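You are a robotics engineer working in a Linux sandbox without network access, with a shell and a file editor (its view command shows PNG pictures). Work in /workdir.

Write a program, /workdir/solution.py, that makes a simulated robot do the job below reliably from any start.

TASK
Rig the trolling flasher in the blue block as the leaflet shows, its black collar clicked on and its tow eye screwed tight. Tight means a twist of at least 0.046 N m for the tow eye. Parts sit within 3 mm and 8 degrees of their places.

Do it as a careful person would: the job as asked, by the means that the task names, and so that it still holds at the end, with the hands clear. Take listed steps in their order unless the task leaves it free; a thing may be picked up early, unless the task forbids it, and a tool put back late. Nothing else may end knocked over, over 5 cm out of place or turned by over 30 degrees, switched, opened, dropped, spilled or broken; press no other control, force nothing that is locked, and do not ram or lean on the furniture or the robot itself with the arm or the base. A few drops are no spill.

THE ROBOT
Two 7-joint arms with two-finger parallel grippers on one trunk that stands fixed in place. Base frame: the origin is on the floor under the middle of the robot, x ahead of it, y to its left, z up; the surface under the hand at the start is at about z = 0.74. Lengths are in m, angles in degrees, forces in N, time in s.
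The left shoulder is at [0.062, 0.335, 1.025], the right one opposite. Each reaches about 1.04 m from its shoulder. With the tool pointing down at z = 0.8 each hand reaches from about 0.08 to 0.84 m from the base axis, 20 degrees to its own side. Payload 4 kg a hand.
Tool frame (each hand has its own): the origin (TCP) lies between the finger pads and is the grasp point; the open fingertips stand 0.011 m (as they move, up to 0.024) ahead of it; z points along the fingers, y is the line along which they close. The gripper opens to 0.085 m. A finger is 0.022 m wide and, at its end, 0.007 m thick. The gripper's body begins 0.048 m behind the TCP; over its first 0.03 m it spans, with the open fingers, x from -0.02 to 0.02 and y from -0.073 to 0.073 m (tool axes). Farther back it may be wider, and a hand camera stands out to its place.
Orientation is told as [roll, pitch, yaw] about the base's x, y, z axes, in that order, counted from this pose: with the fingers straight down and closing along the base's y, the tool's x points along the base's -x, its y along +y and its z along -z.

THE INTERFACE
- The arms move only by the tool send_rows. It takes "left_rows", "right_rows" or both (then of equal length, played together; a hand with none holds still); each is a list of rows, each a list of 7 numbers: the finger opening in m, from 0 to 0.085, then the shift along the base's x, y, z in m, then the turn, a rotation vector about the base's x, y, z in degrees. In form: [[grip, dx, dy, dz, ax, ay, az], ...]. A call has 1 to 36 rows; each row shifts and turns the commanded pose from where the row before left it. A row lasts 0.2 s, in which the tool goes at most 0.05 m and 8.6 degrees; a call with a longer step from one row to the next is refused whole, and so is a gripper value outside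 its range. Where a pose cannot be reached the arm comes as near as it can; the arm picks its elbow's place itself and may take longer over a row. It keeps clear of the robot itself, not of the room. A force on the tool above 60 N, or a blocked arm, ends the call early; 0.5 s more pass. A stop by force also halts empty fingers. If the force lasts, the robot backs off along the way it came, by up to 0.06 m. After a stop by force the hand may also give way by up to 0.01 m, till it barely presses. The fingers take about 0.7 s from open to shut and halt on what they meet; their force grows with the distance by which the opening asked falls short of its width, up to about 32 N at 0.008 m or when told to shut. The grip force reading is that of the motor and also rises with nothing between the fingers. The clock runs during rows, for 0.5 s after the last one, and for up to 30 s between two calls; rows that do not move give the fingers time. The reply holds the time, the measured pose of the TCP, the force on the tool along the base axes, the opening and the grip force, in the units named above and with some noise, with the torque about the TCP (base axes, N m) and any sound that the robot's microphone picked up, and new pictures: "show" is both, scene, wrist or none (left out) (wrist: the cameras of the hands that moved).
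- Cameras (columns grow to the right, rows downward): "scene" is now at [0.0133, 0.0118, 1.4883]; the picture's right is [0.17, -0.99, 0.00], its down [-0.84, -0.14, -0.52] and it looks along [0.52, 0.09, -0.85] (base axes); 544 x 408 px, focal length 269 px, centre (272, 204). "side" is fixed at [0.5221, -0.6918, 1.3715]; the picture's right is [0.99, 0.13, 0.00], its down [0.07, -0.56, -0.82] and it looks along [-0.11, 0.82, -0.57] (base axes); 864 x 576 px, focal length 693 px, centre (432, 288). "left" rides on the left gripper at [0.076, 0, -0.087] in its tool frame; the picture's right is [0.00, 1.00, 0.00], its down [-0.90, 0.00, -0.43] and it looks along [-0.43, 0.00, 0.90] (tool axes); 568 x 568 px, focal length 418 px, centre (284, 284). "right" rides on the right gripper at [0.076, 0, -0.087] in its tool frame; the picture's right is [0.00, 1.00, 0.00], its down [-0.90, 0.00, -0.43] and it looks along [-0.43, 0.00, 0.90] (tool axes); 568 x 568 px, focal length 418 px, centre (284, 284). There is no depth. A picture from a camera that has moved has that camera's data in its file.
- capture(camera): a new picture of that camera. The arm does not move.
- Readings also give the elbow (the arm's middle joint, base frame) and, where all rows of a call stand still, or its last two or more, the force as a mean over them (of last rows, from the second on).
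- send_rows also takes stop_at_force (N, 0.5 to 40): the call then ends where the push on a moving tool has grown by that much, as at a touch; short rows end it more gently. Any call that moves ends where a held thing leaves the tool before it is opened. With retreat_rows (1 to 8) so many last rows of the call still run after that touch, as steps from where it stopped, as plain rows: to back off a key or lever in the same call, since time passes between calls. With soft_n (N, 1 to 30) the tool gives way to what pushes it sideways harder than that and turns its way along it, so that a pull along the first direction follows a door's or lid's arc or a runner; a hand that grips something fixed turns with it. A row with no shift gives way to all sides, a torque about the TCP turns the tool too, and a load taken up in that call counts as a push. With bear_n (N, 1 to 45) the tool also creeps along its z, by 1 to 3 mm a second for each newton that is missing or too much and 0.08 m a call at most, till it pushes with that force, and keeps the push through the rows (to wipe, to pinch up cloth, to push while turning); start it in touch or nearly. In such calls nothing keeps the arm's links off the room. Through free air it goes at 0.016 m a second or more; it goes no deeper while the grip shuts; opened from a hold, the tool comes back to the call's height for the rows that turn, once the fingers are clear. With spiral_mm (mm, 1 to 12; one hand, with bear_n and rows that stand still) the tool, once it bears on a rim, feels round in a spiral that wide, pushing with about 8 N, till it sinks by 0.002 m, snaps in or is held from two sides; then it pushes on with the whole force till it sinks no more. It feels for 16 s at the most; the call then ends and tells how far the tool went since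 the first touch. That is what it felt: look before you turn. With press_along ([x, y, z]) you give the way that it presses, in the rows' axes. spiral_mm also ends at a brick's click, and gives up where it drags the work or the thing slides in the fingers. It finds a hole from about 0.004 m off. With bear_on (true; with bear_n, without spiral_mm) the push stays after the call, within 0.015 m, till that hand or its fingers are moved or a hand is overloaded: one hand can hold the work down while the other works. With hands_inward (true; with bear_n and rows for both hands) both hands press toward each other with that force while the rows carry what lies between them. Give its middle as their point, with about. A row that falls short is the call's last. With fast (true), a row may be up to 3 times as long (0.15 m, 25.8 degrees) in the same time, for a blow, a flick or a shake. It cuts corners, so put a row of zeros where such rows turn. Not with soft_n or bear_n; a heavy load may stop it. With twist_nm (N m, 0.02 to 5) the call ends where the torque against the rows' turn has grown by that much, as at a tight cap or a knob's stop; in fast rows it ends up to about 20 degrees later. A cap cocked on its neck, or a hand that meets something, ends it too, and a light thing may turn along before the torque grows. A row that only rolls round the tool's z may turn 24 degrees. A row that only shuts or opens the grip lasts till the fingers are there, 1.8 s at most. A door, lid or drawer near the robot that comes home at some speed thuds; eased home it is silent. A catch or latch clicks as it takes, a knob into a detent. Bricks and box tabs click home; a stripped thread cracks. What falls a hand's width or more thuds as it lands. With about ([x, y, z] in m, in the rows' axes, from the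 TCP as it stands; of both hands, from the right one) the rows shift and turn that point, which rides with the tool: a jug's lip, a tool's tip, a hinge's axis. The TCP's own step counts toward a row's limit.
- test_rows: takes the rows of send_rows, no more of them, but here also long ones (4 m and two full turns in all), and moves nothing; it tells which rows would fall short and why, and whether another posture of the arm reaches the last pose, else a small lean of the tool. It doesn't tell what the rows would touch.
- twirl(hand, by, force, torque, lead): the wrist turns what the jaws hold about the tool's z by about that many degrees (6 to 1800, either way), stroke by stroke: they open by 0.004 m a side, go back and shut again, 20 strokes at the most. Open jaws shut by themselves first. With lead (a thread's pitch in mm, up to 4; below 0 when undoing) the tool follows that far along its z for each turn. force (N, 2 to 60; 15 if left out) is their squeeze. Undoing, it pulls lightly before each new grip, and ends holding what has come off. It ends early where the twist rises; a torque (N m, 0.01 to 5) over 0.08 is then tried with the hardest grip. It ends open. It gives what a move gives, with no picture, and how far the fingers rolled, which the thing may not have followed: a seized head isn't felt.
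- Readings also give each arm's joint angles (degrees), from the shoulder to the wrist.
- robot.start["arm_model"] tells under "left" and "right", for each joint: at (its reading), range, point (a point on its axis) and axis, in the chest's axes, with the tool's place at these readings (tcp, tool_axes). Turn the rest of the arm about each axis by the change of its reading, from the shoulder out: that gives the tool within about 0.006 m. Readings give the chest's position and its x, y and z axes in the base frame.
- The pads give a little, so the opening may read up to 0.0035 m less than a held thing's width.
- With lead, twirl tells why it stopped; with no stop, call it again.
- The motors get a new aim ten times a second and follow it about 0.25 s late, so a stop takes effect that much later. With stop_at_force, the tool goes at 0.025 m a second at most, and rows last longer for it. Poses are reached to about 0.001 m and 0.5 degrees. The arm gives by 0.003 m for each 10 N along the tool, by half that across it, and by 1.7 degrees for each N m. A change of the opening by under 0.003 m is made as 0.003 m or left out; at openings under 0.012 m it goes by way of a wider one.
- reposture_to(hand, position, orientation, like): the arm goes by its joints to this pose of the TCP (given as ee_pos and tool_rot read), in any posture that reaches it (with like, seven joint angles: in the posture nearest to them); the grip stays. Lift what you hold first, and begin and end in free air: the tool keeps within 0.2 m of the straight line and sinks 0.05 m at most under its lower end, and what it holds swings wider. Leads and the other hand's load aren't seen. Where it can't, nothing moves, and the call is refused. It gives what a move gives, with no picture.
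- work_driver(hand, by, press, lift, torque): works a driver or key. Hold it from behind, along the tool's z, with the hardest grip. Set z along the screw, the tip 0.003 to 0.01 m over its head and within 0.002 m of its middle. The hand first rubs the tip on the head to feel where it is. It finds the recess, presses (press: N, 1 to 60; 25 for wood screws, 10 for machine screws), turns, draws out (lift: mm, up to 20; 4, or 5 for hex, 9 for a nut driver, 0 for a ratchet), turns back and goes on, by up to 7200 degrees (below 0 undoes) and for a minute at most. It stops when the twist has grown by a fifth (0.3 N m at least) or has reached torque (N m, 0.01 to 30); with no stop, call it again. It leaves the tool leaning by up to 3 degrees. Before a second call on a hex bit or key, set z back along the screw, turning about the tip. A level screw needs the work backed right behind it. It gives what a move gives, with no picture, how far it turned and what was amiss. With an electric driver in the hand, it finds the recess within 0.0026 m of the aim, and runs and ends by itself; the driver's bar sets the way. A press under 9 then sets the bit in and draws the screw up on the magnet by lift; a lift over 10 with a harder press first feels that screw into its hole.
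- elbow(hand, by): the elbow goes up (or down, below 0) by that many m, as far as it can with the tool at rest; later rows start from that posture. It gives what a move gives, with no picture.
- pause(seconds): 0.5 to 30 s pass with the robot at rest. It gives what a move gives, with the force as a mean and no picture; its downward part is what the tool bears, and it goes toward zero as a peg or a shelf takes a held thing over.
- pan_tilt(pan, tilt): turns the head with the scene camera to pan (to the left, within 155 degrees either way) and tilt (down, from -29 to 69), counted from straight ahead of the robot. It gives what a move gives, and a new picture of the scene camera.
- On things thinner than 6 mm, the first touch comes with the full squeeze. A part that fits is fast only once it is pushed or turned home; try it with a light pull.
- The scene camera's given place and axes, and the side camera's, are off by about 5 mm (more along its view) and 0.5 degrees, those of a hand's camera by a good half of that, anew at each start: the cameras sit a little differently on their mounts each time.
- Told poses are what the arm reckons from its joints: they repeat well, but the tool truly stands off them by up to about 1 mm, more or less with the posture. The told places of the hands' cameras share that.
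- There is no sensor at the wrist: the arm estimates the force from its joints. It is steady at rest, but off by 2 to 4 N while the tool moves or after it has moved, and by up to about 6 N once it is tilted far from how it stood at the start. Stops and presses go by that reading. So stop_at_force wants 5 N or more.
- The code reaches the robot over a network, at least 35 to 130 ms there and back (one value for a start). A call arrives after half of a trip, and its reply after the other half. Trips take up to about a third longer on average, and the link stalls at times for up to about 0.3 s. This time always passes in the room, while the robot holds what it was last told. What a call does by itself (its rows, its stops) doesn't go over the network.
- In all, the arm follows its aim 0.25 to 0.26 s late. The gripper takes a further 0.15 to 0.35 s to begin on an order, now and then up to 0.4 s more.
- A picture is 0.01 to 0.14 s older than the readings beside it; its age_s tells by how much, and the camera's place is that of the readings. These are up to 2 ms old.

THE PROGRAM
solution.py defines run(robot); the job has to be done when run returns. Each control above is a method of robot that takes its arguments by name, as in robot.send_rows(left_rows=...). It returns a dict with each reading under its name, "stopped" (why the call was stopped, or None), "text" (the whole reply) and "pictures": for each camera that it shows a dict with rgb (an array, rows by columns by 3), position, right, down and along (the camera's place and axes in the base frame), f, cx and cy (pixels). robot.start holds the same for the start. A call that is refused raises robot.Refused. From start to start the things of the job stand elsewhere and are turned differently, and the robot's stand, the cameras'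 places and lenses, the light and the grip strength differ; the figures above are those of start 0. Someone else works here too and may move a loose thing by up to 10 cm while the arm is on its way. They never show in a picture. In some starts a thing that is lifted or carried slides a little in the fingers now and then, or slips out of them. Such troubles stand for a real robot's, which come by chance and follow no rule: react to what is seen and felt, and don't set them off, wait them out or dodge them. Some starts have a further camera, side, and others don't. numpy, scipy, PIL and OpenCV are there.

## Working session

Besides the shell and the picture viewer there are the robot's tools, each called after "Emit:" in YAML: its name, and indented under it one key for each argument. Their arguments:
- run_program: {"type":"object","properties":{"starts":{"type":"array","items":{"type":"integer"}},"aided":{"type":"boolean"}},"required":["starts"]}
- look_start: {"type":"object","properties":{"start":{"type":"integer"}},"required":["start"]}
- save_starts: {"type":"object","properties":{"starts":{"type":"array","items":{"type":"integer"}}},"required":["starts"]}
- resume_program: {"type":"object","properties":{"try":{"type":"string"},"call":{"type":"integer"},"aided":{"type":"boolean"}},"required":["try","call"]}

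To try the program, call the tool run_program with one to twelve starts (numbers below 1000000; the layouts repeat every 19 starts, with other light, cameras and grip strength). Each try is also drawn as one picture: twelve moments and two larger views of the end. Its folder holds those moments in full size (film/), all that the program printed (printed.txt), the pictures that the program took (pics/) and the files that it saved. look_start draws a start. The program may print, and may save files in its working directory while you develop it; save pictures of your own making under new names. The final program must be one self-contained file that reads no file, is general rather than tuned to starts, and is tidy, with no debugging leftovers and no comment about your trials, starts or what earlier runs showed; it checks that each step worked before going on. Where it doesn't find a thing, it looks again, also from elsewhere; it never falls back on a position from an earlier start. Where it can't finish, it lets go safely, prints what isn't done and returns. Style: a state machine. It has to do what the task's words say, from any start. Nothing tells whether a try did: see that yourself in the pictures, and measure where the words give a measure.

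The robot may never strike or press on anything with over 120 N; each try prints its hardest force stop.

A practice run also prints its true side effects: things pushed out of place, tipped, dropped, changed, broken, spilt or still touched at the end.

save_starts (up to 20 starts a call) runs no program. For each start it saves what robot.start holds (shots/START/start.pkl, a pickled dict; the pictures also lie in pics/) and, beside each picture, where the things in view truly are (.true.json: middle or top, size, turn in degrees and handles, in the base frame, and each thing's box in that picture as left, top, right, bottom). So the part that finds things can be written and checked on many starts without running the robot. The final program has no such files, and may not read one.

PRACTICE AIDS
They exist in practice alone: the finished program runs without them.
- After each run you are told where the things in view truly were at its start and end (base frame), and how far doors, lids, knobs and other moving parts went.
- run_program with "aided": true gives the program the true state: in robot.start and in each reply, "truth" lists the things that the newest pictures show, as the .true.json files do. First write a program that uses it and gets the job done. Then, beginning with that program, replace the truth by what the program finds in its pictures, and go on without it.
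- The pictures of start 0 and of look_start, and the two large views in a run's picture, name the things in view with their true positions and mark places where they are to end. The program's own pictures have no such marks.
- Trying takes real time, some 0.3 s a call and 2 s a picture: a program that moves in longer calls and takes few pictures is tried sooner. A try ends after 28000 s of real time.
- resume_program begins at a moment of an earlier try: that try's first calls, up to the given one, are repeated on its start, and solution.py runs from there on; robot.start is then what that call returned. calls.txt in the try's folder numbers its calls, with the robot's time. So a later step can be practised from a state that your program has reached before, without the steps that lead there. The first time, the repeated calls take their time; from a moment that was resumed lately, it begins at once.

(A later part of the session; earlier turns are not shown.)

Emit:
run_program:
  starts: [201,202,203,204,205,206,207,208]
  aided: true

```text
start 201: the program ran to its end; ended at 1253 s after 406 calls; force stops 0; side effects: none; picture: runs/032_start201/film.png
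truly, at the start (base frame, m): keel weight middle [0.472, 0.139, 0.766], turned -98.0 degrees; green rig bead middle [0.435, 0.232, 0.763], turned -30.0 degrees; star bush middle [0.472, 0.072, 0.767], turned 102.0 degrees; disc star middle [0.54, 0.2, 0.779], turned -90.0 degrees; red rig bead middle [0.341, 0.012, 0.763], turned -132.0 degrees; leaf carrier middle [0.317, -0.078, 0.768], turned -48.0 degrees; core tube middle [0.575, -0.215, 0.783], turned -90.0 degrees; rotor leaf middle [0.561, -0.275, 0.804], turned 0.0 degrees; rotor leaf middle [0.561, -0.32, 0.804], turned 0.0 degrees; rotor leaf middle [0.561, -0.365, 0.804], turned 0.0 degrees; rotor leaf middle [0.561, -0.41, 0.804], turned 0.0 degrees; leaf hood middle [0.469, -0.372, 0.767], turned -37.0 degrees; red rig bead middle [0.539, -0.211, 0.763], turned 55.0 degrees; nose cone middle [0.39, -0.31, 0.766], turned -90.0 degrees; green rig bead middle [0.455, -0.291, 0.763], turned -14.0 degrees; flasher shaft middle [0.45, -0.076, 0.772], turned 0.0 degrees
truly, at the end (base frame, m): keel weight middle [0.472, 0.139, 0.766], turned -98.0 degrees; green rig bead middle [0.435, 0.232, 0.763], turned -30.0 degrees; star bush middle [0.472, 0.072, 0.767], turned 102.0 degrees; disc star middle [0.54, 0.2, 0.779], turned -90.0 degrees; red rig bead middle [0.341, 0.012, 0.763], turned -132.0 degrees; leaf carrier middle [0.316, -0.078, 0.768], turned -48.0 degrees; core tube middle [0.575, -0.215, 0.783], turned -90.0 degrees; rotor leaf middle [0.561, -0.275, 0.804], turned 0.0 degrees; rotor leaf middle [0.561, -0.32, 0.804], turned 0.0 degrees; rotor leaf middle [0.56, -0.364, 0.804], turned 0.0 degrees; rotor leaf middle [0.603, -0.378, 0.761], turned 109.0 degrees; leaf hood middle [0.469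, -0.372, 0.767], turned -37.0 degrees; red rig bead middle [0.539, -0.211, 0.763], turned 55.0 degrees; nose cone middle [0.39, -0.31, 0.766], turned -90.0 degrees; green rig bead middle [0.455, -0.291, 0.763], turned -14.0 degrees; flasher shaft middle [0.45, -0.076, 0.772], turned 0.0 degrees
DROP leaf [-0.028  0.029  0.   ] t 82.8
Step 1: dropped on purpose.
FORCED DRAG
Step 1: the leaf does not come to lie as it should.
Step 1: the leaf does not come to lie as it should.

start 202: the program ran to its end; ended at 1211 s after 393 calls; force stops 0; side effects: none; picture: runs/032_start202/film.png
truly, at the start (base frame, m): keel weight middle [0.566, 0.413, 0.766], turned 47.0 degrees; green rig bead middle [0.408, 0.301, 0.763], turned 24.0 degrees; star bush middle [0.306, 0.334, 0.767], turned -34.0 degrees; disc star middle [0.49, 0.35, 0.779], turned -90.0 degrees; red rig bead middle [0.511, 0.435, 0.763], turned -141.0 degrees; leaf carrier middle [0.331, 0.427, 0.775], turned 113.0 degrees; core tube middle [0.525, -0.065, 0.783], turned -90.0 degrees; rotor leaf middle [0.511, -0.125, 0.804], turned 0.0 degrees; rotor leaf middle [0.511, -0.17, 0.804], turned 0.0 degrees; rotor leaf middle [0.511, -0.215, 0.804], turned 0.0 degrees; rotor leaf middle [0.511, -0.26, 0.804], turned 0.0 degrees; leaf hood middle [0.424, -0.276, 0.767], turned 106.0 degrees; red rig bead middle [0.558, 0.057, 0.763], turned 2.0 degrees; nose cone middle [0.34, -0.16, 0.766], turned -90.0 degrees; green rig bead middle [0.407, -0.135, 0.763], turned -104.0 degrees; flasher shaft middle [0.4, 0.074, 0.772], turned 0.0 degrees
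truly, at the end (base frame, m): keel weight middle [0.566, 0.413, 0.766], turned 47.0 degrees; green rig bead middle [0.408, 0.301, 0.763], turned 24.0 degrees; star bush middle [0.306, 0.334, 0.767], turned -34.0 degrees; disc star middle [0.49, 0.35, 0.779], turned -90.0 degrees; red rig bead middle [0.511, 0.435, 0.763], turned -141.0 degrees; leaf carrier middle [0.331, 0.427, 0.775], turned 113.0 degrees; core tube middle [0.526, 0.216, 0.783], turned 27.0 degrees; rotor leaf middle [0.511, -0.125, 0.804], turned 0.0 degrees; rotor leaf middle [0.511, -0.17, 0.804], turned 0.0 degrees; rotor leaf middle [0.511, -0.215, 0.804], turned 0.0 degrees; rotor leaf middle [0.565, -0.203, 0.76], turned 93.0 degrees; leaf hood middle [0.424, -0.276, 0.767], turned 106.0 degrees; red rig bead middle [0.558, 0.057, 0.763], turned 2.0 degrees; nose cone middle [0.34, -0.16, 0.766], turned -90.0 degrees; green rig bead middle [0.407, -0.135, 0.763], turned -104.0 degrees; flasher shaft middle [0.4, 0.074, 0.772], turned 0.0 degrees
DROP leaf [-0.037  0.061  0.   ] t 97.7
Step 1: dropped on purpose.
FORCED DRAG
Step 1: the leaf does not come to lie as it should.
Step 1: the leaf does not come to lie as it should.
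Step 1: the leaf does not come to lie as it should.
EXPERIMENT leaf GIVEN UP t 1203.5
Not done: shaft, keel weight, green bead, star bush, disc star, collar, red bead, leaf carrier, core tube, leaf, leaf, leaf, leaf, leaf hood, red bead, nose cone, green bead, tow eye, setting the star and the rotor square, standing the shaft plumb.

start 203: the program ran to its end; ended at 1161 s after 436 calls; force stops 0; side effects: fl leaf4 is still touched; picture: runs/032_start203/film.png
truly, at the start (base frame, m): keel weight middle [0.241, -0.06, 0.766], turned 90.0 degrees; green rig bead middle [0.354, 0.208, 0.763], turned -58.0 degrees; star bush middle [0.317, 0.305, 0.767], turned -23.0 degrees; disc star middle [0.44, 0.25, 0.779], turned -90.0 degrees; red rig bead middle [0.279, 0.257, 0.763], turned -71.0 degrees; leaf carrier middle [0.424, 0.107, 0.775], turned -170.0 degrees; core tube middle [0.475, -0.165, 0.783], turned -90.0 degrees; rotor leaf middle [0.461, -0.225, 0.804], turned 0.0 degrees; rotor leaf middle [0.461, -0.27, 0.804], turned 0.0 degrees; rotor leaf middle [0.461, -0.315, 0.804], turned 0.0 degrees; rotor leaf middle [0.461, -0.36, 0.804], turned 0.0 degrees; leaf hood middle [0.378, -0.38, 0.767], turned 101.0 degrees; red rig bead middle [0.522, -0.12, 0.763], turned -64.0 degrees; nose cone middle [0.29, -0.26, 0.765], turned -90.0 degrees; green rig bead middle [0.503, -0.076, 0.763], turned 164.0 degrees; flasher shaft middle [0.35, -0.026, 0.772], turned 0.0 degrees
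truly, at the end (base frame, m): keel weight middle [0.248, -0.062, 0.766], turned 90.0 degrees; green rig bead middle [0.36, 0.207, 0.763], turned -58.0 degrees; star bush middle [0.323, 0.304, 0.767], turned -23.0 degrees; disc star middle [0.446, 0.249, 0.779], turned -90.0 degrees; red rig bead middle [0.285, 0.256, 0.763], turned -70.0 degrees; leaf carrier middle [0.431, 0.106, 0.775], turned -170.0 degrees; core tube middle [0.487, -0.116, 0.763], turned 27.0 degrees; rotor leaf middle [0.469, -0.225, 0.804], turned 0.0 degrees; rotor leaf middle [0.468, -0.272, 0.804], turned 0.0 degrees; rotor leaf middle [0.469, -0.316, 0.804], turned 0.0 degrees; rotor leaf middle [0.482, -0.328, 1.392], turned 179.0 degrees; leaf hood middle [0.387, -0.381, 0.767], turned 101.0 degrees; red rig bead middle [0.529, -0.12, 0.763], turned -64.0 degrees; nose cone middle [0.298, -0.261, 0.766], turned -90.0 degrees; green rig bead middle [0.51, -0.077, 0.763], turned 164.0 degrees; flasher shaft middle [0.357, -0.028, 0.772], turned 0.0 degrees
DROP leaf [-0.035  0.149  0.   ] t 101.8
Step 1: dropped on purpose.
FORCED DRAG
Step 1: the leaf does not come to lie as it should.
Step 1: the leaf does not go into the rack.
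Step 1: the leaf does not go into the rack.
Step 1: the leaf does not go into the rack.
Step 1: the leaf does not go into the rack.
Step 1: the leaf does not go into the rack.
Not done: shaft, keel weight, green bead, star bush, disc star, collar, red bead, leaf carrier, core tube, leaf, leaf, leaf, leaf, leaf hood, red bead, nose cone, green bead, tow eye, setting the star and the rotor square, standing the shaft plumb.

start 204: the program ran to its end; ended at 976 s after 304 calls; force stops 0; side effects: none; picture: runs/032_start204/film.png
truly, at the start (base frame, m): keel weight middle [0.253, -0.231, 0.766], turned 121.0 degrees; green rig bead middle [0.383, -0.007, 0.763], turned 78.0 degrees; star bush middle [0.317, 0.333, 0.75], turned -68.0 degrees; disc star middle [0.44, 0.2, 0.779], turned -90.0 degrees; red rig bead middle [0.371, 0.218, 0.763], turned 6.0 degrees; leaf carrier middle [0.488, 0.071, 0.775], turned 38.0 degrees; core tube middle [0.475, -0.215, 0.783], turned -90.0 degrees; rotor leaf middle [0.461, -0.275, 0.804], turned 0.0 degrees; rotor leaf middle [0.461, -0.32, 0.804], turned 0.0 degrees; rotor leaf middle [0.461, -0.365, 0.804], turned 0.0 degrees; rotor leaf middle [0.461, -0.41, 0.804], turned 0.0 degrees; leaf hood middle [0.251, -0.392, 0.767], turned -112.0 degrees; red rig bead middle [0.499, -0.024, 0.763], turned 148.0 degrees; nose cone middle [0.29, -0.31, 0.765], turned -90.0 degrees; green rig bead middle [0.288, -0.031, 0.763], turned 137.0 degrees; flasher shaft middle [0.35, -0.076, 0.772], turned 0.0 degrees
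truly, at the end (base frame, m): keel weight middle [0.253, -0.231, 0.766], turned 121.0 degrees; green rig bead middle [0.383, -0.007, 0.763], turned 78.0 degrees; star bush middle [0.317, 0.333, 0.75], turned -68.0 degrees; disc star middle [0.44, 0.2, 0.779], turned 90.0 degrees; red rig bead middle [0.371, 0.218, 0.763], turned 6.0 degrees; leaf carrier middle [0.518, 0.07, 0.775], turned -32.0 degrees; core tube middle [0.475, -0.215, 0.783], turned -90.0 degrees; rotor leaf middle [0.461, -0.275, 0.804], turned 0.0 degrees; rotor leaf middle [0.461, -0.32, 0.804], turned 0.0 degrees; rotor leaf middle [0.461, -0.365, 0.804], turned 0.0 degrees; rotor leaf middle [0.556, -0.278, 0.741], turned 158.0 degrees; leaf hood middle [0.251, -0.392, 0.767], turned -112.0 degrees; red rig bead middle [0.499, -0.024, 0.763], turned 148.0 degrees; nose cone middle [0.29, -0.31, 0.766], turned -90.0 degrees; green rig bead middle [0.288, -0.031, 0.763], turned 137.0 degrees; flasher shaft middle [0.35, -0.076, 0.772], turned 0.0 degrees
DROP leaf [0.016 0.11  0.   ] t 101.1
Step 1: dropped on purpose.
Step 1: there is no way to take the leaf.
Step 1: there is no way to take the leaf.
Step 1: there is no way to take the leaf.
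EXPERIMENT leaf GIVEN UP t 394.2
DROP disc star [-0.024 -0.074  0.   ] t 416.2
Step 1: dropped on purpose.
EXPERIMENT disc star RECOVERED t 936.3
Not done: shaft, keel weight, green bead, star bush, disc star, collar, red bead, leaf carrier, core tube, leaf, leaf, leaf, leaf, leaf hood, red bead, nose cone, green bead, tow eye, setting the star and the rotor square, standing the shaft plumb.

start 205: the program ran to its end; ended at 948 s after 309 calls; force stops 0; side effects: none; picture: runs/032_start205/film.png
truly, at the start (base frame, m): keel weight middle [0.416, 0.287, 0.766], turned -103.0 degrees; green rig bead middle [0.39, 0.156, 0.763], turned 115.0 degrees; star bush middle [0.49, 0.182, 0.767], turned 59.0 degrees; disc star middle [0.59, 0.2, 0.779], turned -90.0 degrees; red rig bead middle [0.499, 0.073, 0.763], turned 25.0 degrees; leaf carrier middle [0.591, 0.023, 0.775], turned -177.0 degrees; core tube middle [0.625, -0.215, 0.783], turned -90.0 degrees; rotor leaf middle [0.611, -0.275, 0.804], turned 0.0 degrees; rotor leaf middle [0.611, -0.32, 0.804], turned 0.0 degrees; rotor leaf middle [0.611, -0.365, 0.804], turned 0.0 degrees; rotor leaf middle [0.611, -0.41, 0.804], turned 0.0 degrees; leaf hood middle [0.405, -0.151, 0.767], turned 51.0 degrees; red rig bead middle [0.513, -0.311, 0.763], turned 116.0 degrees; nose cone middle [0.44, -0.31, 0.766], turned -90.0 degrees; green rig bead middle [0.663, -0.173, 0.763], turned -137.0 degrees; flasher shaft middle [0.5, -0.076, 0.772], turned 0.0 degrees
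truly, at the end (base frame, m): keel weight middle [0.416, 0.287, 0.766], turned -103.0 degrees; green rig bead middle [0.39, 0.156, 0.763], turned 115.0 degrees; star bush middle [0.49, 0.182, 0.767], turned 59.0 degrees; disc star middle [0.59, 0.2, 0.779], turned -90.0 degrees; red rig bead middle [0.499, 0.073, 0.763], turned 25.0 degrees; leaf carrier middle [0.591, 0.023, 0.775], turned -177.0 degrees; core tube middle [0.625, -0.215, 0.783], turned -90.0 degrees; rotor leaf middle [0.609, -0.275, 0.804], turned 0.0 degrees; rotor leaf middle [0.611, -0.32, 0.804], turned 0.0 degrees; rotor leaf middle [0.611, -0.365, 0.804], turned 0.0 degrees; rotor leaf middle [0.562, -0.275, 0.761], turned -76.0 degrees; leaf hood middle [0.405, -0.151, 0.767], turned 51.0 degrees; red rig bead middle [0.513, -0.311, 0.763], turned 116.0 degrees; nose cone middle [0.44, -0.31, 0.766], turned -90.0 degrees; green rig bead middle [0.663, -0.173, 0.763], turned -137.0 degrees; flasher shaft middle [0.5, -0.076, 0.772], turned 0.0 degrees
DROP leaf [-0.053  0.135  0.   ] t 91.0
Step 1: dropped on purpose.
FORCED DRAG
Step 1: the leaf does not come to lie as it should.
Step 1: the leaf is not between the fingers.
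Step 1: the leaf does not come to lie as it should.
EXPERIMENT leaf GIVEN UP t 930.3
Not done: shaft, keel weight, green bead, star bush, disc star, collar, red bead, leaf carrier, core tube, leaf, leaf, leaf, leaf, leaf hood, red bead, nose cone, green bead, tow eye, setting the star and the rotor square, standing the shaft plumb.

start 206: the program ran to its end; ended at 887 s after 269 calls; force stops 0; side effects: none; picture: runs/032_start206/film.png
truly, at the start (base frame, m): keel weight middle [0.249, -0.055, 0.766], turned -79.0 degrees; star bush middle [0.319, 0.203, 0.767], turned 94.0 degrees; disc star middle [0.44, 0.25, 0.779], turned -90.0 degrees; red rig bead middle [0.336, 0.32, 0.763], turned -47.0 degrees; leaf carrier middle [0.455, 0.115, 0.775], turned -90.0 degrees; core tube middle [0.475, -0.165, 0.783], turned -90.0 degrees; rotor leaf middle [0.461, -0.225, 0.804], turned 0.0 degrees; rotor leaf middle [0.461, -0.27, 0.804], turned 0.0 degrees; rotor leaf middle [0.461, -0.315, 0.804], turned 0.0 degrees; rotor leaf middle [0.461, -0.36, 0.804], turned 0.0 degrees; leaf hood middle [0.229, -0.181, 0.765], turned -178.0 degrees; red rig bead middle [0.296, -0.04, 0.763], turned 15.0 degrees; nose cone middle [0.29, -0.26, 0.765], turned -90.0 degrees; green rig bead middle [0.417, -0.267, 0.763], turned -54.0 degrees; flasher shaft middle [0.35, -0.026, 0.772], turned 0.0 degrees; star collar middle [0.264, 0.02, 0.762], turned 63.0 degrees
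truly, at the end (base frame, m): keel weight middle [0.249, -0.055, 0.766], turned -79.0 degrees; star bush middle [0.309, 0.218, 0.767], turned 100.0 degrees; disc star middle [0.44, 0.25, 0.779], turned -121.0 degrees; red rig bead middle [0.336, 0.32, 0.763], turned -47.0 degrees; leaf carrier middle [0.455, 0.115, 0.775], turned -90.0 degrees; core tube middle [0.475, -0.165, 0.783], turned -90.0 degrees; rotor leaf middle [0.461, -0.225, 0.804], turned 0.0 degrees; rotor leaf middle [0.461, -0.27, 0.804], turned 0.0 degrees; rotor leaf middle [0.461, -0.315, 0.804], turned 0.0 degrees; rotor leaf middle [0.576, -0.292, 0.741], turned -70.0 degrees; leaf hood middle [0.229, -0.181, 0.765], turned -178.0 degrees; red rig bead middle [0.296, -0.04, 0.763], turned 15.0 degrees; nose cone middle [0.29, -0.26, 0.766], turned -90.0 degrees; green rig bead middle [0.417, -0.267, 0.763], turned -54.0 degrees; flasher shaft middle [0.35, -0.026, 0.772], turned 0.0 degrees; star collar middle [0.264, 0.02, 0.762], turned 63.0 degrees
DROP disc star [-0.082 -0.046  0.   ] t 103.2
Step 1: dropped on purpose.
FORCED DRAG
EXPERIMENT disc star RECOVERED t 479.8
DROP leaf [0.007 0.064 0.   ] t 517.8
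Step 1: dropped on purpose.
Step 1: there is no way to take the leaf.
Step 1: there is no way to take the leaf.
Step 1: there is no way to take the leaf.
EXPERIMENT leaf GIVEN UP t 881.7
Not done: shaft, keel weight, green bead, star bush, disc star, collar, red bead, leaf carrier, core tube, leaf, leaf, leaf, leaf, leaf hood, red bead, nose cone, green bead, tow eye, setting the star and the rotor square, standing the shaft plumb.

start 207: the program ran to its end; ended at 1118 s after 353 calls; force stops 0; side effects: none; picture: runs/032_start207/film.png
truly, at the start (base frame, m): keel weight middle [0.291, 0.105, 0.766], turned 102.0 degrees; green rig bead middle [0.31, 0.16, 0.763], turned -54.0 degrees; star bush middle [0.29, 0.016, 0.767], turned 121.0 degrees; disc star middle [0.49, 0.3, 0.779], turned -90.0 degrees; red rig bead middle [0.399, 0.346, 0.763], turned 119.0 degrees; leaf carrier middle [0.289, 0.23, 0.775], turned 89.0 degrees; core tube middle [0.525, -0.115, 0.783], turned -90.0 degrees; rotor leaf middle [0.511, -0.175, 0.804], turned 0.0 degrees; rotor leaf middle [0.511, -0.22, 0.804], turned 0.0 degrees; rotor leaf middle [0.511, -0.265, 0.804], turned 0.0 degrees; rotor leaf middle [0.511, -0.31, 0.804], turned 0.0 degrees; leaf hood middle [0.336, -0.326, 0.767], turned -80.0 degrees; red rig bead middle [0.557, -0.221, 0.763], turned 8.0 degrees; nose cone middle [0.34, -0.21, 0.765], turned -90.0 degrees; green rig bead middle [0.562, 0.005, 0.763], turned -148.0 degrees; flasher shaft middle [0.4, 0.024, 0.772], turned 0.0 degrees
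truly, at the end (base frame, m): keel weight middle [0.291, 0.105, 0.766], turned 102.0 degrees; green rig bead middle [0.31, 0.16, 0.763], turned -54.0 degrees; star bush middle [0.29, 0.016, 0.767], turned 121.0 degrees; disc star middle [0.491, 0.3, 0.779], turned -120.0 degrees; red rig bead middle [0.399, 0.346, 0.763], turned 119.0 degrees; leaf carrier middle [0.289, 0.23, 0.775], turned 89.0 degrees; core tube middle [0.525, -0.115, 0.783], turned -90.0 degrees; rotor leaf middle [0.511, -0.175, 0.804], turned 0.0 degrees; rotor leaf middle [0.511, -0.22, 0.804], turned 0.0 degrees; rotor leaf middle [0.511, -0.265, 0.804], turned 0.0 degrees; rotor leaf middle [0.394, -0.393, 0.741], turned 118.0 degrees; leaf hood middle [0.329, -0.331, 0.767], turned -83.0 degrees; red rig bead middle [0.557, -0.221, 0.763], turned 8.0 degrees; nose cone middle [0.34, -0.21, 0.766], turned -90.0 degrees; green rig bead middle [0.562, 0.005, 0.763], turned -148.0 degrees; flasher shaft middle [0.4, 0.024, 0.772], turned 0.0 degrees
DROP disc star [-0.077 -0.062  0.   ] t 98.2
Step 1: dropped on purpose.
FORCED DRAG
Step 1: the disc star does not come to lie as it should.
EXPERIMENT disc star RECOVERED t 703.2
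DROP leaf [-0.052  0.027  0.   ] t 744.5
Step 1: dropped on purpose.
Step 1: there is no way to take the leaf.
Step 1: there is no way to take the leaf.
Not done: shaft, keel weight, green bead, star bush, disc star, collar, red bead, leaf carrier, core tube, leaf, leaf, leaf, leaf, leaf hood, red bead, nose cone, green bead, tow eye, setting the star and the rotor square, standing the shaft plumb.

start 208: the program ran to its end; ended at 1273 s after 428 calls; force stops 1, the hardest at 62 N; side effects: none; picture: runs/032_start208/film.png
truly, at the start (base frame, m): green rig bead middle [0.294, 0.319, 0.763], turned 123.0 degrees; star bush middle [0.348, 0.219, 0.767], turned 19.0 degrees; disc star middle [0.49, 0.35, 0.779], turned -90.0 degrees; red rig bead middle [0.388, 0.353, 0.763], turned -158.0 degrees; leaf carrier middle [0.542, 0.227, 0.775], turned -117.0 degrees; core tube middle [0.525, -0.065, 0.783], turned -90.0 degrees; rotor leaf middle [0.511, -0.125, 0.804], turned 0.0 degrees; rotor leaf middle [0.511, -0.17, 0.804], turned 0.0 degrees; rotor leaf middle [0.511, -0.215, 0.804], turned 0.0 degrees; rotor leaf middle [0.511, -0.26, 0.804], turned 0.0 degrees; leaf hood middle [0.312, -0.271, 0.767], turned 89.0 degrees; red rig bead middle [0.412, -0.063, 0.763], turned -78.0 degrees; nose cone middle [0.34, -0.16, 0.766], turned -90.0 degrees; green rig bead middle [0.471, -0.092, 0.763], turned -45.0 degrees; flasher shaft middle [0.4, 0.074, 0.772], turned 0.0 degrees; star collar middle [0.412, 0.3, 0.762], turned -96.0 degrees
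truly, at the end (base frame, m): keel weight middle [0.323, 0.415, 0.766], turned -28.0 degrees; green rig bead middle [0.3, 0.303, 0.763], turned 123.0 degrees; star bush middle [0.354, 0.203, 0.767], turned 19.0 degrees; disc star middle [0.497, 0.333, 0.779], turned 60.0 degrees; red rig bead middle [0.395, 0.336, 0.763], turned -158.0 degrees; leaf carrier middle [0.548, 0.211, 0.775], turned -117.0 degrees; core tube middle [0.531, -0.081, 0.783], turned -90.0 degrees; rotor leaf middle [0.516, -0.14, 0.804], turned 0.0 degrees; rotor leaf middle [0.517, -0.186, 0.804], turned 0.0 degrees; rotor leaf middle [0.517, -0.231, 0.804], turned 0.0 degrees; rotor leaf middle [0.549, -0.167, 0.761], turned 96.0 degrees; leaf hood middle [0.313, -0.292, 0.767], turned 86.0 degrees; red rig bead middle [0.418, -0.079, 0.763], turned -78.0 degrees; nose cone middle [0.346, -0.176, 0.766], turned -90.0 degrees; green rig bead middle [0.477, -0.108, 0.763], turned -45.0 degrees; flasher shaft middle [0.406, 0.057, 0.772], turned 0.0 degrees
DROP leaf [-0.036  0.112  0.   ] t 100.1
Step 1: dropped on purpose.
FORCED DRAG
EXPERIMENT leaf RECOVERED t 455.3
Step 1: the disc star slipped from the fingers.
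DROP disc star [-0.08  -0.114  0.   ] t 682.4
Step 1: dropped on purpose.
EXPERIMENT disc star RECOVERED t 783.2
DROP leaf [-0.039  0.121  0.   ] t 852.6
Step 1: dropped on purpose.
Step 1: the leaf does not come to lie as it should.
Not done: shaft, keel weight, green bead, star bush, disc star, collar, red bead, leaf carrier, core tube, leaf, leaf, leaf, leaf, leaf hood, red bead, nose cone, green bead, tow eye, setting the star and the rotor square, standing the shaft plumb.
```

```bash
cd /workdir; grep -v "survey\|kept\|== ck" runs/032_start201/log.txt | cut -c1-190 | head -90
```

```text
#021 located leaf [ 0.5589 -0.4102  0.834 ] lean 0.3 yaw 0.6 d [ 0.1 -0.4 -0.8] rot [ 0.  -0.3  0.6] share 0.780 TRUE err [-2.  -0.1  0. ] tilt 1 yaw 0.0
    shut r t 79.2 [ 0.5601 -0.4096  0.8519] [ 1 -8] F [-1.3, -0.9, 0.7] o 0.0013 [0.2 0.5 0.5]  
#022 held leaf [ 0.0011 -0.      0.0179] lean 172.1 yaw 0.0  share 0.000 TRUE err [-2.1  0.1  0.1] tilt 1 yaw 1.0
!! DROP leaf [-0.028  0.029  0.   ] t 82.8
!! Step 1: dropped on purpose.
#041 located leaf [ 0.6305 -0.3693  0.7603] lean 93.3 yaw 109.1 d [ 0.9 -0.2  0.6] rot [-1.8 -0.8 -0.1] share 0.817 TRUE err [-0.8 -0.   1.1] tilt 94 yaw 109.0
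!! FORCED DRAG
#042 route leaf [ 0.6305 -0.3693  0.7603] lean 93.3 yaw 109.1  share 12.000 TRUE err [-0.8 -0.   1.1] tilt 94 yaw 109.0
#043 route leaf [ 0.6305 -0.3693  0.7603] lean 93.3 yaw 109.1  share 13.000 TRUE err [-0.8 -0.   1.1] tilt 94 yaw 109.0
#044 route leaf [ 0.6305 -0.3693  0.7603] lean 93.3 yaw 109.1  share 14.000 TRUE err [-0.8 -0.   1.1] tilt 94 yaw 109.0
#045 located tow eye [ 0.6686 -0.3212  0.748 ] lean 101.1 yaw -32.8 d [ 0.4 -0.3  1.8] rot [30.2 28.9 11.1] share 0.676 
    shut r t 204.3 [ 0.6642 -0.3291  0.7675] [-122  -16] F [-0.7, -1.7, 2.1] o 0.0125 [ 0.5 -0.3  0.5]  
#046 slid tow eye [-0.0024 -0.0001  0.0203] lean 90.3 yaw -90.2 d [ 0.9 -0.1 -0.9] rot [ 0.1 -4.5 -0.3] share 0.687 
#047 held tow eye [-0.0031 -0.0002  0.0211] lean 94.1 yaw -90.4 d [ 0.2 -0.2 -0.2] rot [-0.1 -0.7 -0.4] share 0.628 
    set down r t 230.0 [0.3733 0.0994 0.7814] [105  62] F [-1.3, -3.1, 2.6] o 0.0125 [ 0.2 -0.1  1.6] stopped in row 10 (right hand): the forc 
#048 route leaf [ 0.6305 -0.3693  0.7603] lean 93.3 yaw 109.1  share 11.000 TRUE err [-0.8 -0.   1.1] tilt 94 yaw 109.0
    touch r t 262.3 [ 0.6024 -0.3792  0.7841] [-71   0] F [-3.1, 2.2, 3.8] o 0.0484 [ 0.2 -0.2 -0.9] stopped in row 11 (right hand): the forc 
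    led r t 270.2 [ 0.6141 -0.4272  0.7789] [-21   0] F [1.2, 2.7, 8.2] o 0.0489 [ 1.8  1.8 -5.1]  
    led r t 271.4 [ 0.6114 -0.4385  0.7789] [-21   0] F [-1.7, 5.8, 7.9] o 0.0489 [-0.9  0.5  0. ]  
#049 located leaf [ 0.5755 -0.3913  0.7584] lean 90.0 yaw 113.3 d [-47.5  19.7   0.4] rot [ 129.9 -124.6   -0. ] share 0.757 TRUE err [-1.   2.6 -2.6] tilt 94 yaw 115.0
#050 located leaf [ 0.6304 -0.3687  0.7599] lean 93.6 yaw 114.7 d [54.9 22.6  1.5] rot [  71.7 -161.1   -2.1] share 0.793 TRUE err [-0.8  0.8  0.8] tilt 94 yaw 115.0
#051 route leaf [ 0.6304 -0.3687  0.7599] lean 93.6 yaw 114.7  share 11.000 TRUE err [-0.8  0.8  0.8] tilt 94 yaw 115.0
    touch r t 323.0 [ 0.6002 -0.3754  0.7857] [-65 -12] F [-0.3, 0.9, 4.0] o 0.0484 [-0.3  0.1 -1. ] stopped in row 13 (right hand): the forc 
    led r t 326.2 [ 0.6093 -0.3853  0.783 ] [-55 -12] F [-2.2, 1.2, 4.8] o 0.0484 [-0.3  0.7 -2.4]  
#052 located leaf [ 0.6315 -0.368   0.7582] lean 90.0 yaw 114.2 d [-6.3  6.2  0.2] rot [ -0.   -0.  -10.5] share 0.694 TRUE err [-0.8  1.7 -2.8] tilt 94 yaw 115.0
#053 located leaf [ 0.6313 -0.3698  0.7596] lean 90.0 yaw 114.5 d [-0.3 -1.9  1.5] rot [34.1 15.4  0.2] share 0.702 TRUE err [-1.  -0.3 -1.3] tilt 94 yaw 115.0
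#054 route leaf [ 0.6313 -0.3698  0.7596] lean 90.0 yaw 114.5  share 16.000 TRUE err [-1.  -0.3 -1.3] tilt 94 yaw 115.0
    touch r t 372.6 [ 0.6038 -0.3812  0.7863] [-65 -25] F [-1.2, -1.1, 3.0] o 0.0484 [ 0.3  0.1 -6.5] stopped in row 16 (right hand): the forc 
    led r t 379.4 [ 0.613  -0.4099  0.7813] [-26 -25] F [-5.2, 1.4, 8.2] o 0.0489 [-0.   1.9 -4.5]  
#055 located leaf [ 0.6279 -0.367   0.7591] lean 94.6 yaw 109.1 d [ 1.  18.2  1.1] rot [ -2.    4.5 -45.3] share 0.792 TRUE err [-0.4  1.2  0.6] tilt 94 yaw 109.0
#056 located leaf [ 0.6277 -0.3675  0.7597] lean 93.8 yaw 108.6 d [-0.2 -0.5  0.6] rot [-0.  -0.9 -0.5] share 0.841 TRUE err [-0.7  0.9  0.7] tilt 94 yaw 109.0
#057 route leaf [ 0.6277 -0.3675  0.7597] lean 93.8 yaw 108.6  share 16.000 TRUE err [-0.7  0.9  0.7] tilt 94 yaw 109.0
#058 route leaf [ 0.6277 -0.3675  0.7597] lean 93.8 yaw 108.6  share 17.000 TRUE err [-0.7  0.9  0.7] tilt 94 yaw 109.0
    touch r t 427.1 [ 0.5999 -0.3767  0.7861] [-30   0] F [0.3, 1.2, 0.9] o 0.0 [ 0.6  0.4 -0.4] stopped in row 13 (right hand): the forc 
    led r t 431.0 [ 0.6082 -0.3775  0.785 ] [-30   0] F [-1.6, -1.5, 6.0] o 0.0 [-1.1 -0.5 -1. ]  
    [STOP 136] stopped in row 6 (right hand): the held thing left the tool; the commanded pose is now the measured one [0.0599, 0.3351, 1.4461] [0.3711, -0.3682, 1.3049]
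#059 located leaf [ 0.6281 -0.368   0.7613] lean 90.0 yaw 107.4 d [-9.6 -0.6  3.3] rot [ 0.   0.  -1.3] share 0.812 TRUE err [-0.5  1.   0.3] tilt 94 yaw 109.0
#060 route leaf [ 0.6281 -0.368   0.7613] lean 90.0 yaw 107.4  share 16.000 TRUE err [-0.5  1.   0.3] tilt 94 yaw 109.0
#061 route leaf [ 0.6281 -0.368   0.7613] lean 90.0 yaw 107.4  share 17.000 TRUE err [-0.5  1.   0.3] tilt 94 yaw 109.0
    touch r t 465.4 [ 0.5999 -0.3761  0.7863] [-30   0] F [-1.4, 2.4, 2.2] o 0.0039 [0.4 0.9 0.8] stopped in row 11 (right hand): the forc 
    [STOP 147] stopped in row 3 (right hand): the held thing left the tool; the commanded pose is now the measured one [0.0599, 0.3351, 1.4461] [0.374, -0.367, 1.303]
    led r t 469.1 [ 0.6079 -0.3767  0.7856] [-30   0] F [-1.1, 0.1, 0.8] o 0.0039 [-1.6  0.3  0. ] stopped in row 3 (right hand): the held  
#062 located leaf [ 0.6279 -0.3673  0.7589] lean 94.5 yaw 108.8 d [-10.2   0.7   0.9] rot [0.3 4.9 1.5] share 0.795 TRUE err [-0.4  1.   0.3] tilt 94 yaw 109.0
!! Step 1: the leaf does not come to lie as it should.
#081 located leaf [ 0.6279 -0.3677  0.7597] lean 94.0 yaw 108.5 d [-0.  -0.4  0.8] rot [-0.3 -0.7 -0.3] share 0.830 TRUE err [-0.5  0.7  0.8] tilt 94 yaw 109.0
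#082 route leaf [ 0.6279 -0.3677  0.7597] lean 94.0 yaw 108.5  share 16.000 TRUE err [-0.5  0.7  0.8] tilt 94 yaw 109.0
#083 route leaf [ 0.6279 -0.3677  0.7597] lean 94.0 yaw 108.5  share 17.000 TRUE err [-0.5  0.7  0.8] tilt 94 yaw 109.0
    touch r t 558.3 [ 0.5999 -0.3774  0.786 ] [0 0] F [-1.0, -0.4, 2.3] o 0.0 [ 0.4 -0.1 -0.6] stopped in row 11 (right hand): the forc 
    led r t 561.4 [ 0.61   -0.3766  0.7851] [0 0] F [-1.5, -0.3, 4.8] o 0.0 [ 0.5  0.7 -0.7]  
    [STOP 187] stopped in row 6 (right hand): the held thing left the tool; the commanded pose is now the measured one [0.0609, 0.335, 1.446] [0.3719, -0.358, 1.305]
#084 located leaf [ 0.6281 -0.3678  0.7596] lean 93.8 yaw 108.6 d [-9.9 -0.1  1.6] rot [-0.3  3.9  0. ] share 0.799 TRUE err [-1.2  0.7  0.6] tilt 94 yaw 109.0
#085 route leaf [ 0.6281 -0.3678  0.7596] lean 93.8 yaw 108.6  share 16.000 TRUE err [-1.2  0.7  0.6] tilt 94 yaw 109.0
#086 route leaf [ 0.6281 -0.3678  0.7596] lean 93.8 yaw 108.6  share 17.000 TRUE err [-1.2  0.7  0.6] tilt 94 yaw 109.0
    touch r t 593.7 [ 0.6005 -0.3776  0.7857] [0 0] F [1.1, 1.0, 2.0] o 0.0 [ 0.7 -0.3 -0.7] stopped in row 13 (right hand): the forc 
    led r t 596.3 [ 0.6087 -0.3769  0.7852] [0 0] F [-3.2, -0.9, 8.8] o 0.0 [-1.1  0.4 -0.2]  
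    [STOP 198] stopped in row 7 (right hand): the held thing left the tool; the commanded pose is now the measured one [0.0609, 0.335, 1.446] [0.372, -0.3582, 1.3052]
#087 located leaf [ 0.6282 -0.3674  0.7596] lean 94.1 yaw 108.6 d [-10.    0.3   1.6] rot [-0.4  4.2  0. ] share 0.797 TRUE err [-1.2  1.   0.7] tilt 94 yaw 109.0
#088 route leaf [ 0.6282 -0.3674  0.7596] lean 94.1 yaw 108.6  share 16.000 TRUE err [-1.2  1.   0.7] tilt 94 yaw 109.0
#089 route leaf [ 0.6282 -0.3674  0.7596] lean 94.1 yaw 108.6  share 17.000 TRUE err [-1.2  1.   0.7] tilt 94 yaw 109.0
    touch r t 632.2 [ 0.6006 -0.3767  0.7862] [0 0] F [-2.1, -0.9, 4.4] o 0.0099 [ 0.8  0.3 -0.3] stopped in row 11 (right hand): the forc 
    led r t 636.2 [ 0.609  -0.3764  0.7849] [ 0 -1] F [-1.2, -0.2, 8.5] o 0.0 [-0.8  0.6 -0.8]  
    [STOP 211] stopped in row 5 (right hand): the held thing left the tool; the commanded pose is now the measured one [0.0609, 0.335, 1.446] [0.3731, -0.357, 1.305]
#090 located leaf [ 0.6284 -0.3677  0.7608] lean 93.3 yaw 108.4 d [-9.9 -0.3  2.8] rot [-1.3  3.1 -0.2] share 0.793 TRUE err [-1.   0.9  1.5] tilt 94 yaw 109.0
#091 located leaf [ 0.6283 -0.368   0.7597] lean 94.2 yaw 108.5 d [-0.1 -0.2 -1. ] rot [2.2 1.7 0.1] share 0.839 TRUE err [-1.1  0.5  0.9] tilt 94 yaw 109.0
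#092 route leaf [ 0.6283 -0.368   0.7597] lean 94.2 yaw 108.5  share 16.000 TRUE err [-1.1  0.5  0.9] tilt 94 yaw 109.0
#093 route leaf [ 0.6283 -0.368   0.7597] lean 94.2 yaw 108.5  share 17.000 TRUE err [-1.1  0.5  0.9] tilt 94 yaw 109.0
    touch r t 680.7 [ 0.6001 -0.3768  0.7859] [0 0] F [-0.6, -1.7, 2.6] o 0.0 [ 0.2  0.7 -0.9] stopped in row 10 (right hand): the forc 
    led r t 684.3 [ 0.6086 -0.3773  0.7851] [0 0] F [-4.0, -0.5, 7.9] o 0.0 [-1.3  0.2 -0.5]  
    [STOP 225] stopped in row 6 (right hand): the held thing left the tool; the commanded pose is now the measured one [0.0609, 0.335, 1.446] [0.373, -0.3601, 1.3038]
#094 located leaf [ 0.6283 -0.3677  0.7596] lean 94.1 yaw 108.6 d [-10.    0.3   1.6] rot [-0.6  4.2  0.1] share 0.800 TRUE err [-1.   0.8  0.8] tilt 94 yaw 109.0
#095 route leaf [ 0.6283 -0.3677  0.7596] lean 94.1 yaw 108.6  share 16.000 TRUE err [-1.   0.8  0.8] tilt 94 yaw 109.0
#096 route leaf [ 0.6283 -0.3677  0.7596] lean 94.1 yaw 108.6  share 17.000 TRUE err [-1.   0.8  0.8] tilt 94 yaw 109.0
    touch r t 718.8 [ 0.6001 -0.377   0.7858] [0 0] F [0.5, -0.2, 2.2] o 0.0 [ 0.1  0.2 -0.9] stopped in row 13 (right hand): the forc 
    led r t 722.1 [ 0.6098 -0.3771  0.785 ] [0 0] F [-2.2, 1.0, 6.0] o 0.0 [-0.2  0.1 -0.5]  
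    [STOP 237] stopped in row 6 (right hand): the held thing left the tool; the commanded pose is now the measured one [0.0609, 0.335, 1.446] [0.373, -0.3569, 1.3048]
#097 located leaf [ 0.6284 -0.3676  0.7593] lean 94.3 yaw 108.6 d [-10.    0.    1.3] rot [-0.2  4.4  0. ] share 0.798 TRUE err [-0.9  0.8  0.5] tilt 94 yaw 109.0
#098 route leaf [ 0.6284 -0.3676  0.7593] lean 94.3 yaw 108.6  share 16.000 TRUE err [-0.9  0.8  0.5] tilt 94 yaw 109.0
#099 route leaf [ 0.6284 -0.3676  0.7593] lean 94.3 yaw 108.6  share 17.000 TRUE err [-0.9  0.8  0.5] tilt 94 yaw 109.0
    touch r t 755.5 [ 0.6009 -0.3774  0.786 ] [0 0] F [-1.5, 0.7, 1.4] o 0.0 [ 0.8 -0.2 -0.4] stopped in row 13 (right hand): the forc 
    led r t 758.0 [ 0.6083 -0.3774  0.7852] [ 0 -1] F [-4.5, -0.1, 7.5] o 0.0 [-1.8 -0.2 -0.5]  
    [STOP 248] stopped in row 7 (right hand): the held thing left the tool; the commanded pose is now the measured one [0.0609, 0.335, 1.446] [0.3738, -0.359, 1.3038]
#100 located leaf [ 0.6285 -0.3676  0.7588] lean 94.5 yaw 108.6 d [-10.    0.    0.8] rot [0.4 4.9 0. ] share 0.795 TRUE err [-0.8  0.8  0.2] tilt 94 yaw 109.0
#101 route leaf [ 0.6285 -0.3676  0.7588] lean 94.5 yaw 108.6  share 16.000 TRUE err [-0.8  0.8  0.2] tilt 94 yaw 109.0
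#102 route leaf [ 0.6285 -0.3676  0.7588] lean 94.5 yaw 108.6  share 17.000 TRUE err [-0.8  0.8  0.2] tilt 94 yaw 109.0
    touch r t 790.8 [ 0.6008 -0.3772  0.786 ] [0 0] F [-1.2, -0.3, 3.4] o 0.0 [ 0.6  0.  -0.1] stopped in row 12 (right hand): the forc 
    led r t 794.1 [ 0.61   -0.3766  0.7847] [ 0 -1] F [-3.1, 0.3, 7.5] o 0.0 [-0.2  0.6 -1.1]  
    [STOP 259] stopped in row 6 (right hand): the held thing left the tool; the commanded pose is now the measured one [0.0609, 0.335, 1.446] [0.375, -0.3569, 1.3031]
#103 located leaf [ 0.6285 -0.3676  0.7588] lean 94.6 yaw 108.7 d [-10.1  -0.    0.8] rot [0.4 5.  0. ] share 0.797 TRUE err [-0.8  0.8  0.2] tilt 94 yaw 109.0
#104 route leaf [ 0.6285 -0.3676  0.7588] lean 94.6 yaw 108.7  share 16.000 TRUE err [-0.8  0.8  0.2] tilt 94 yaw 109.0
#105 route leaf [ 0.6285 -0.3676  0.7588] lean 94.6 yaw 108.7  share 17.000 TRUE err [-0.8  0.8  0.2] tilt 94 yaw 109.0
```

```bash
cd /workdir && for f in kb kst kh ksh kl2; do echo $f $(grep -c '^[0-9]' /tmp/$f.txt) fail $(grep -c FAIL /tmp/$f.txt); done; grep -h -B2 FAIL /tmp/kb.txt /tmp/kst.txt /tmp/kh.txt /tmp/ksh.txt /tmp/kl2.txt | grep "TROUBLE\|FAIL" | cut -c1-200 | head -30
```

```text
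kb 12 fail 0
kst 16 fail 0
kh 35 fail 3
ksh fail
kl2 fail
   TROUBLE there is no way to slide the red bead in slide_part FAIL
   TROUBLE there is no way to slide the green bead in slide_part FAIL
   TROUBLE there is no way to slide the green bead in slide_part FAILgrep: /tmp/ksh.txt: No such file or directory
grep: /tmp/ksh.txt: No such file or directory
grep: /tmp/kl2.txt: No such file or directory
grep: /tmp/kl2.txt: No such file or directory
grep: /tmp/ksh.txt: No such file or directory
grep: /tmp/kl2.txt: No such file or directory
```

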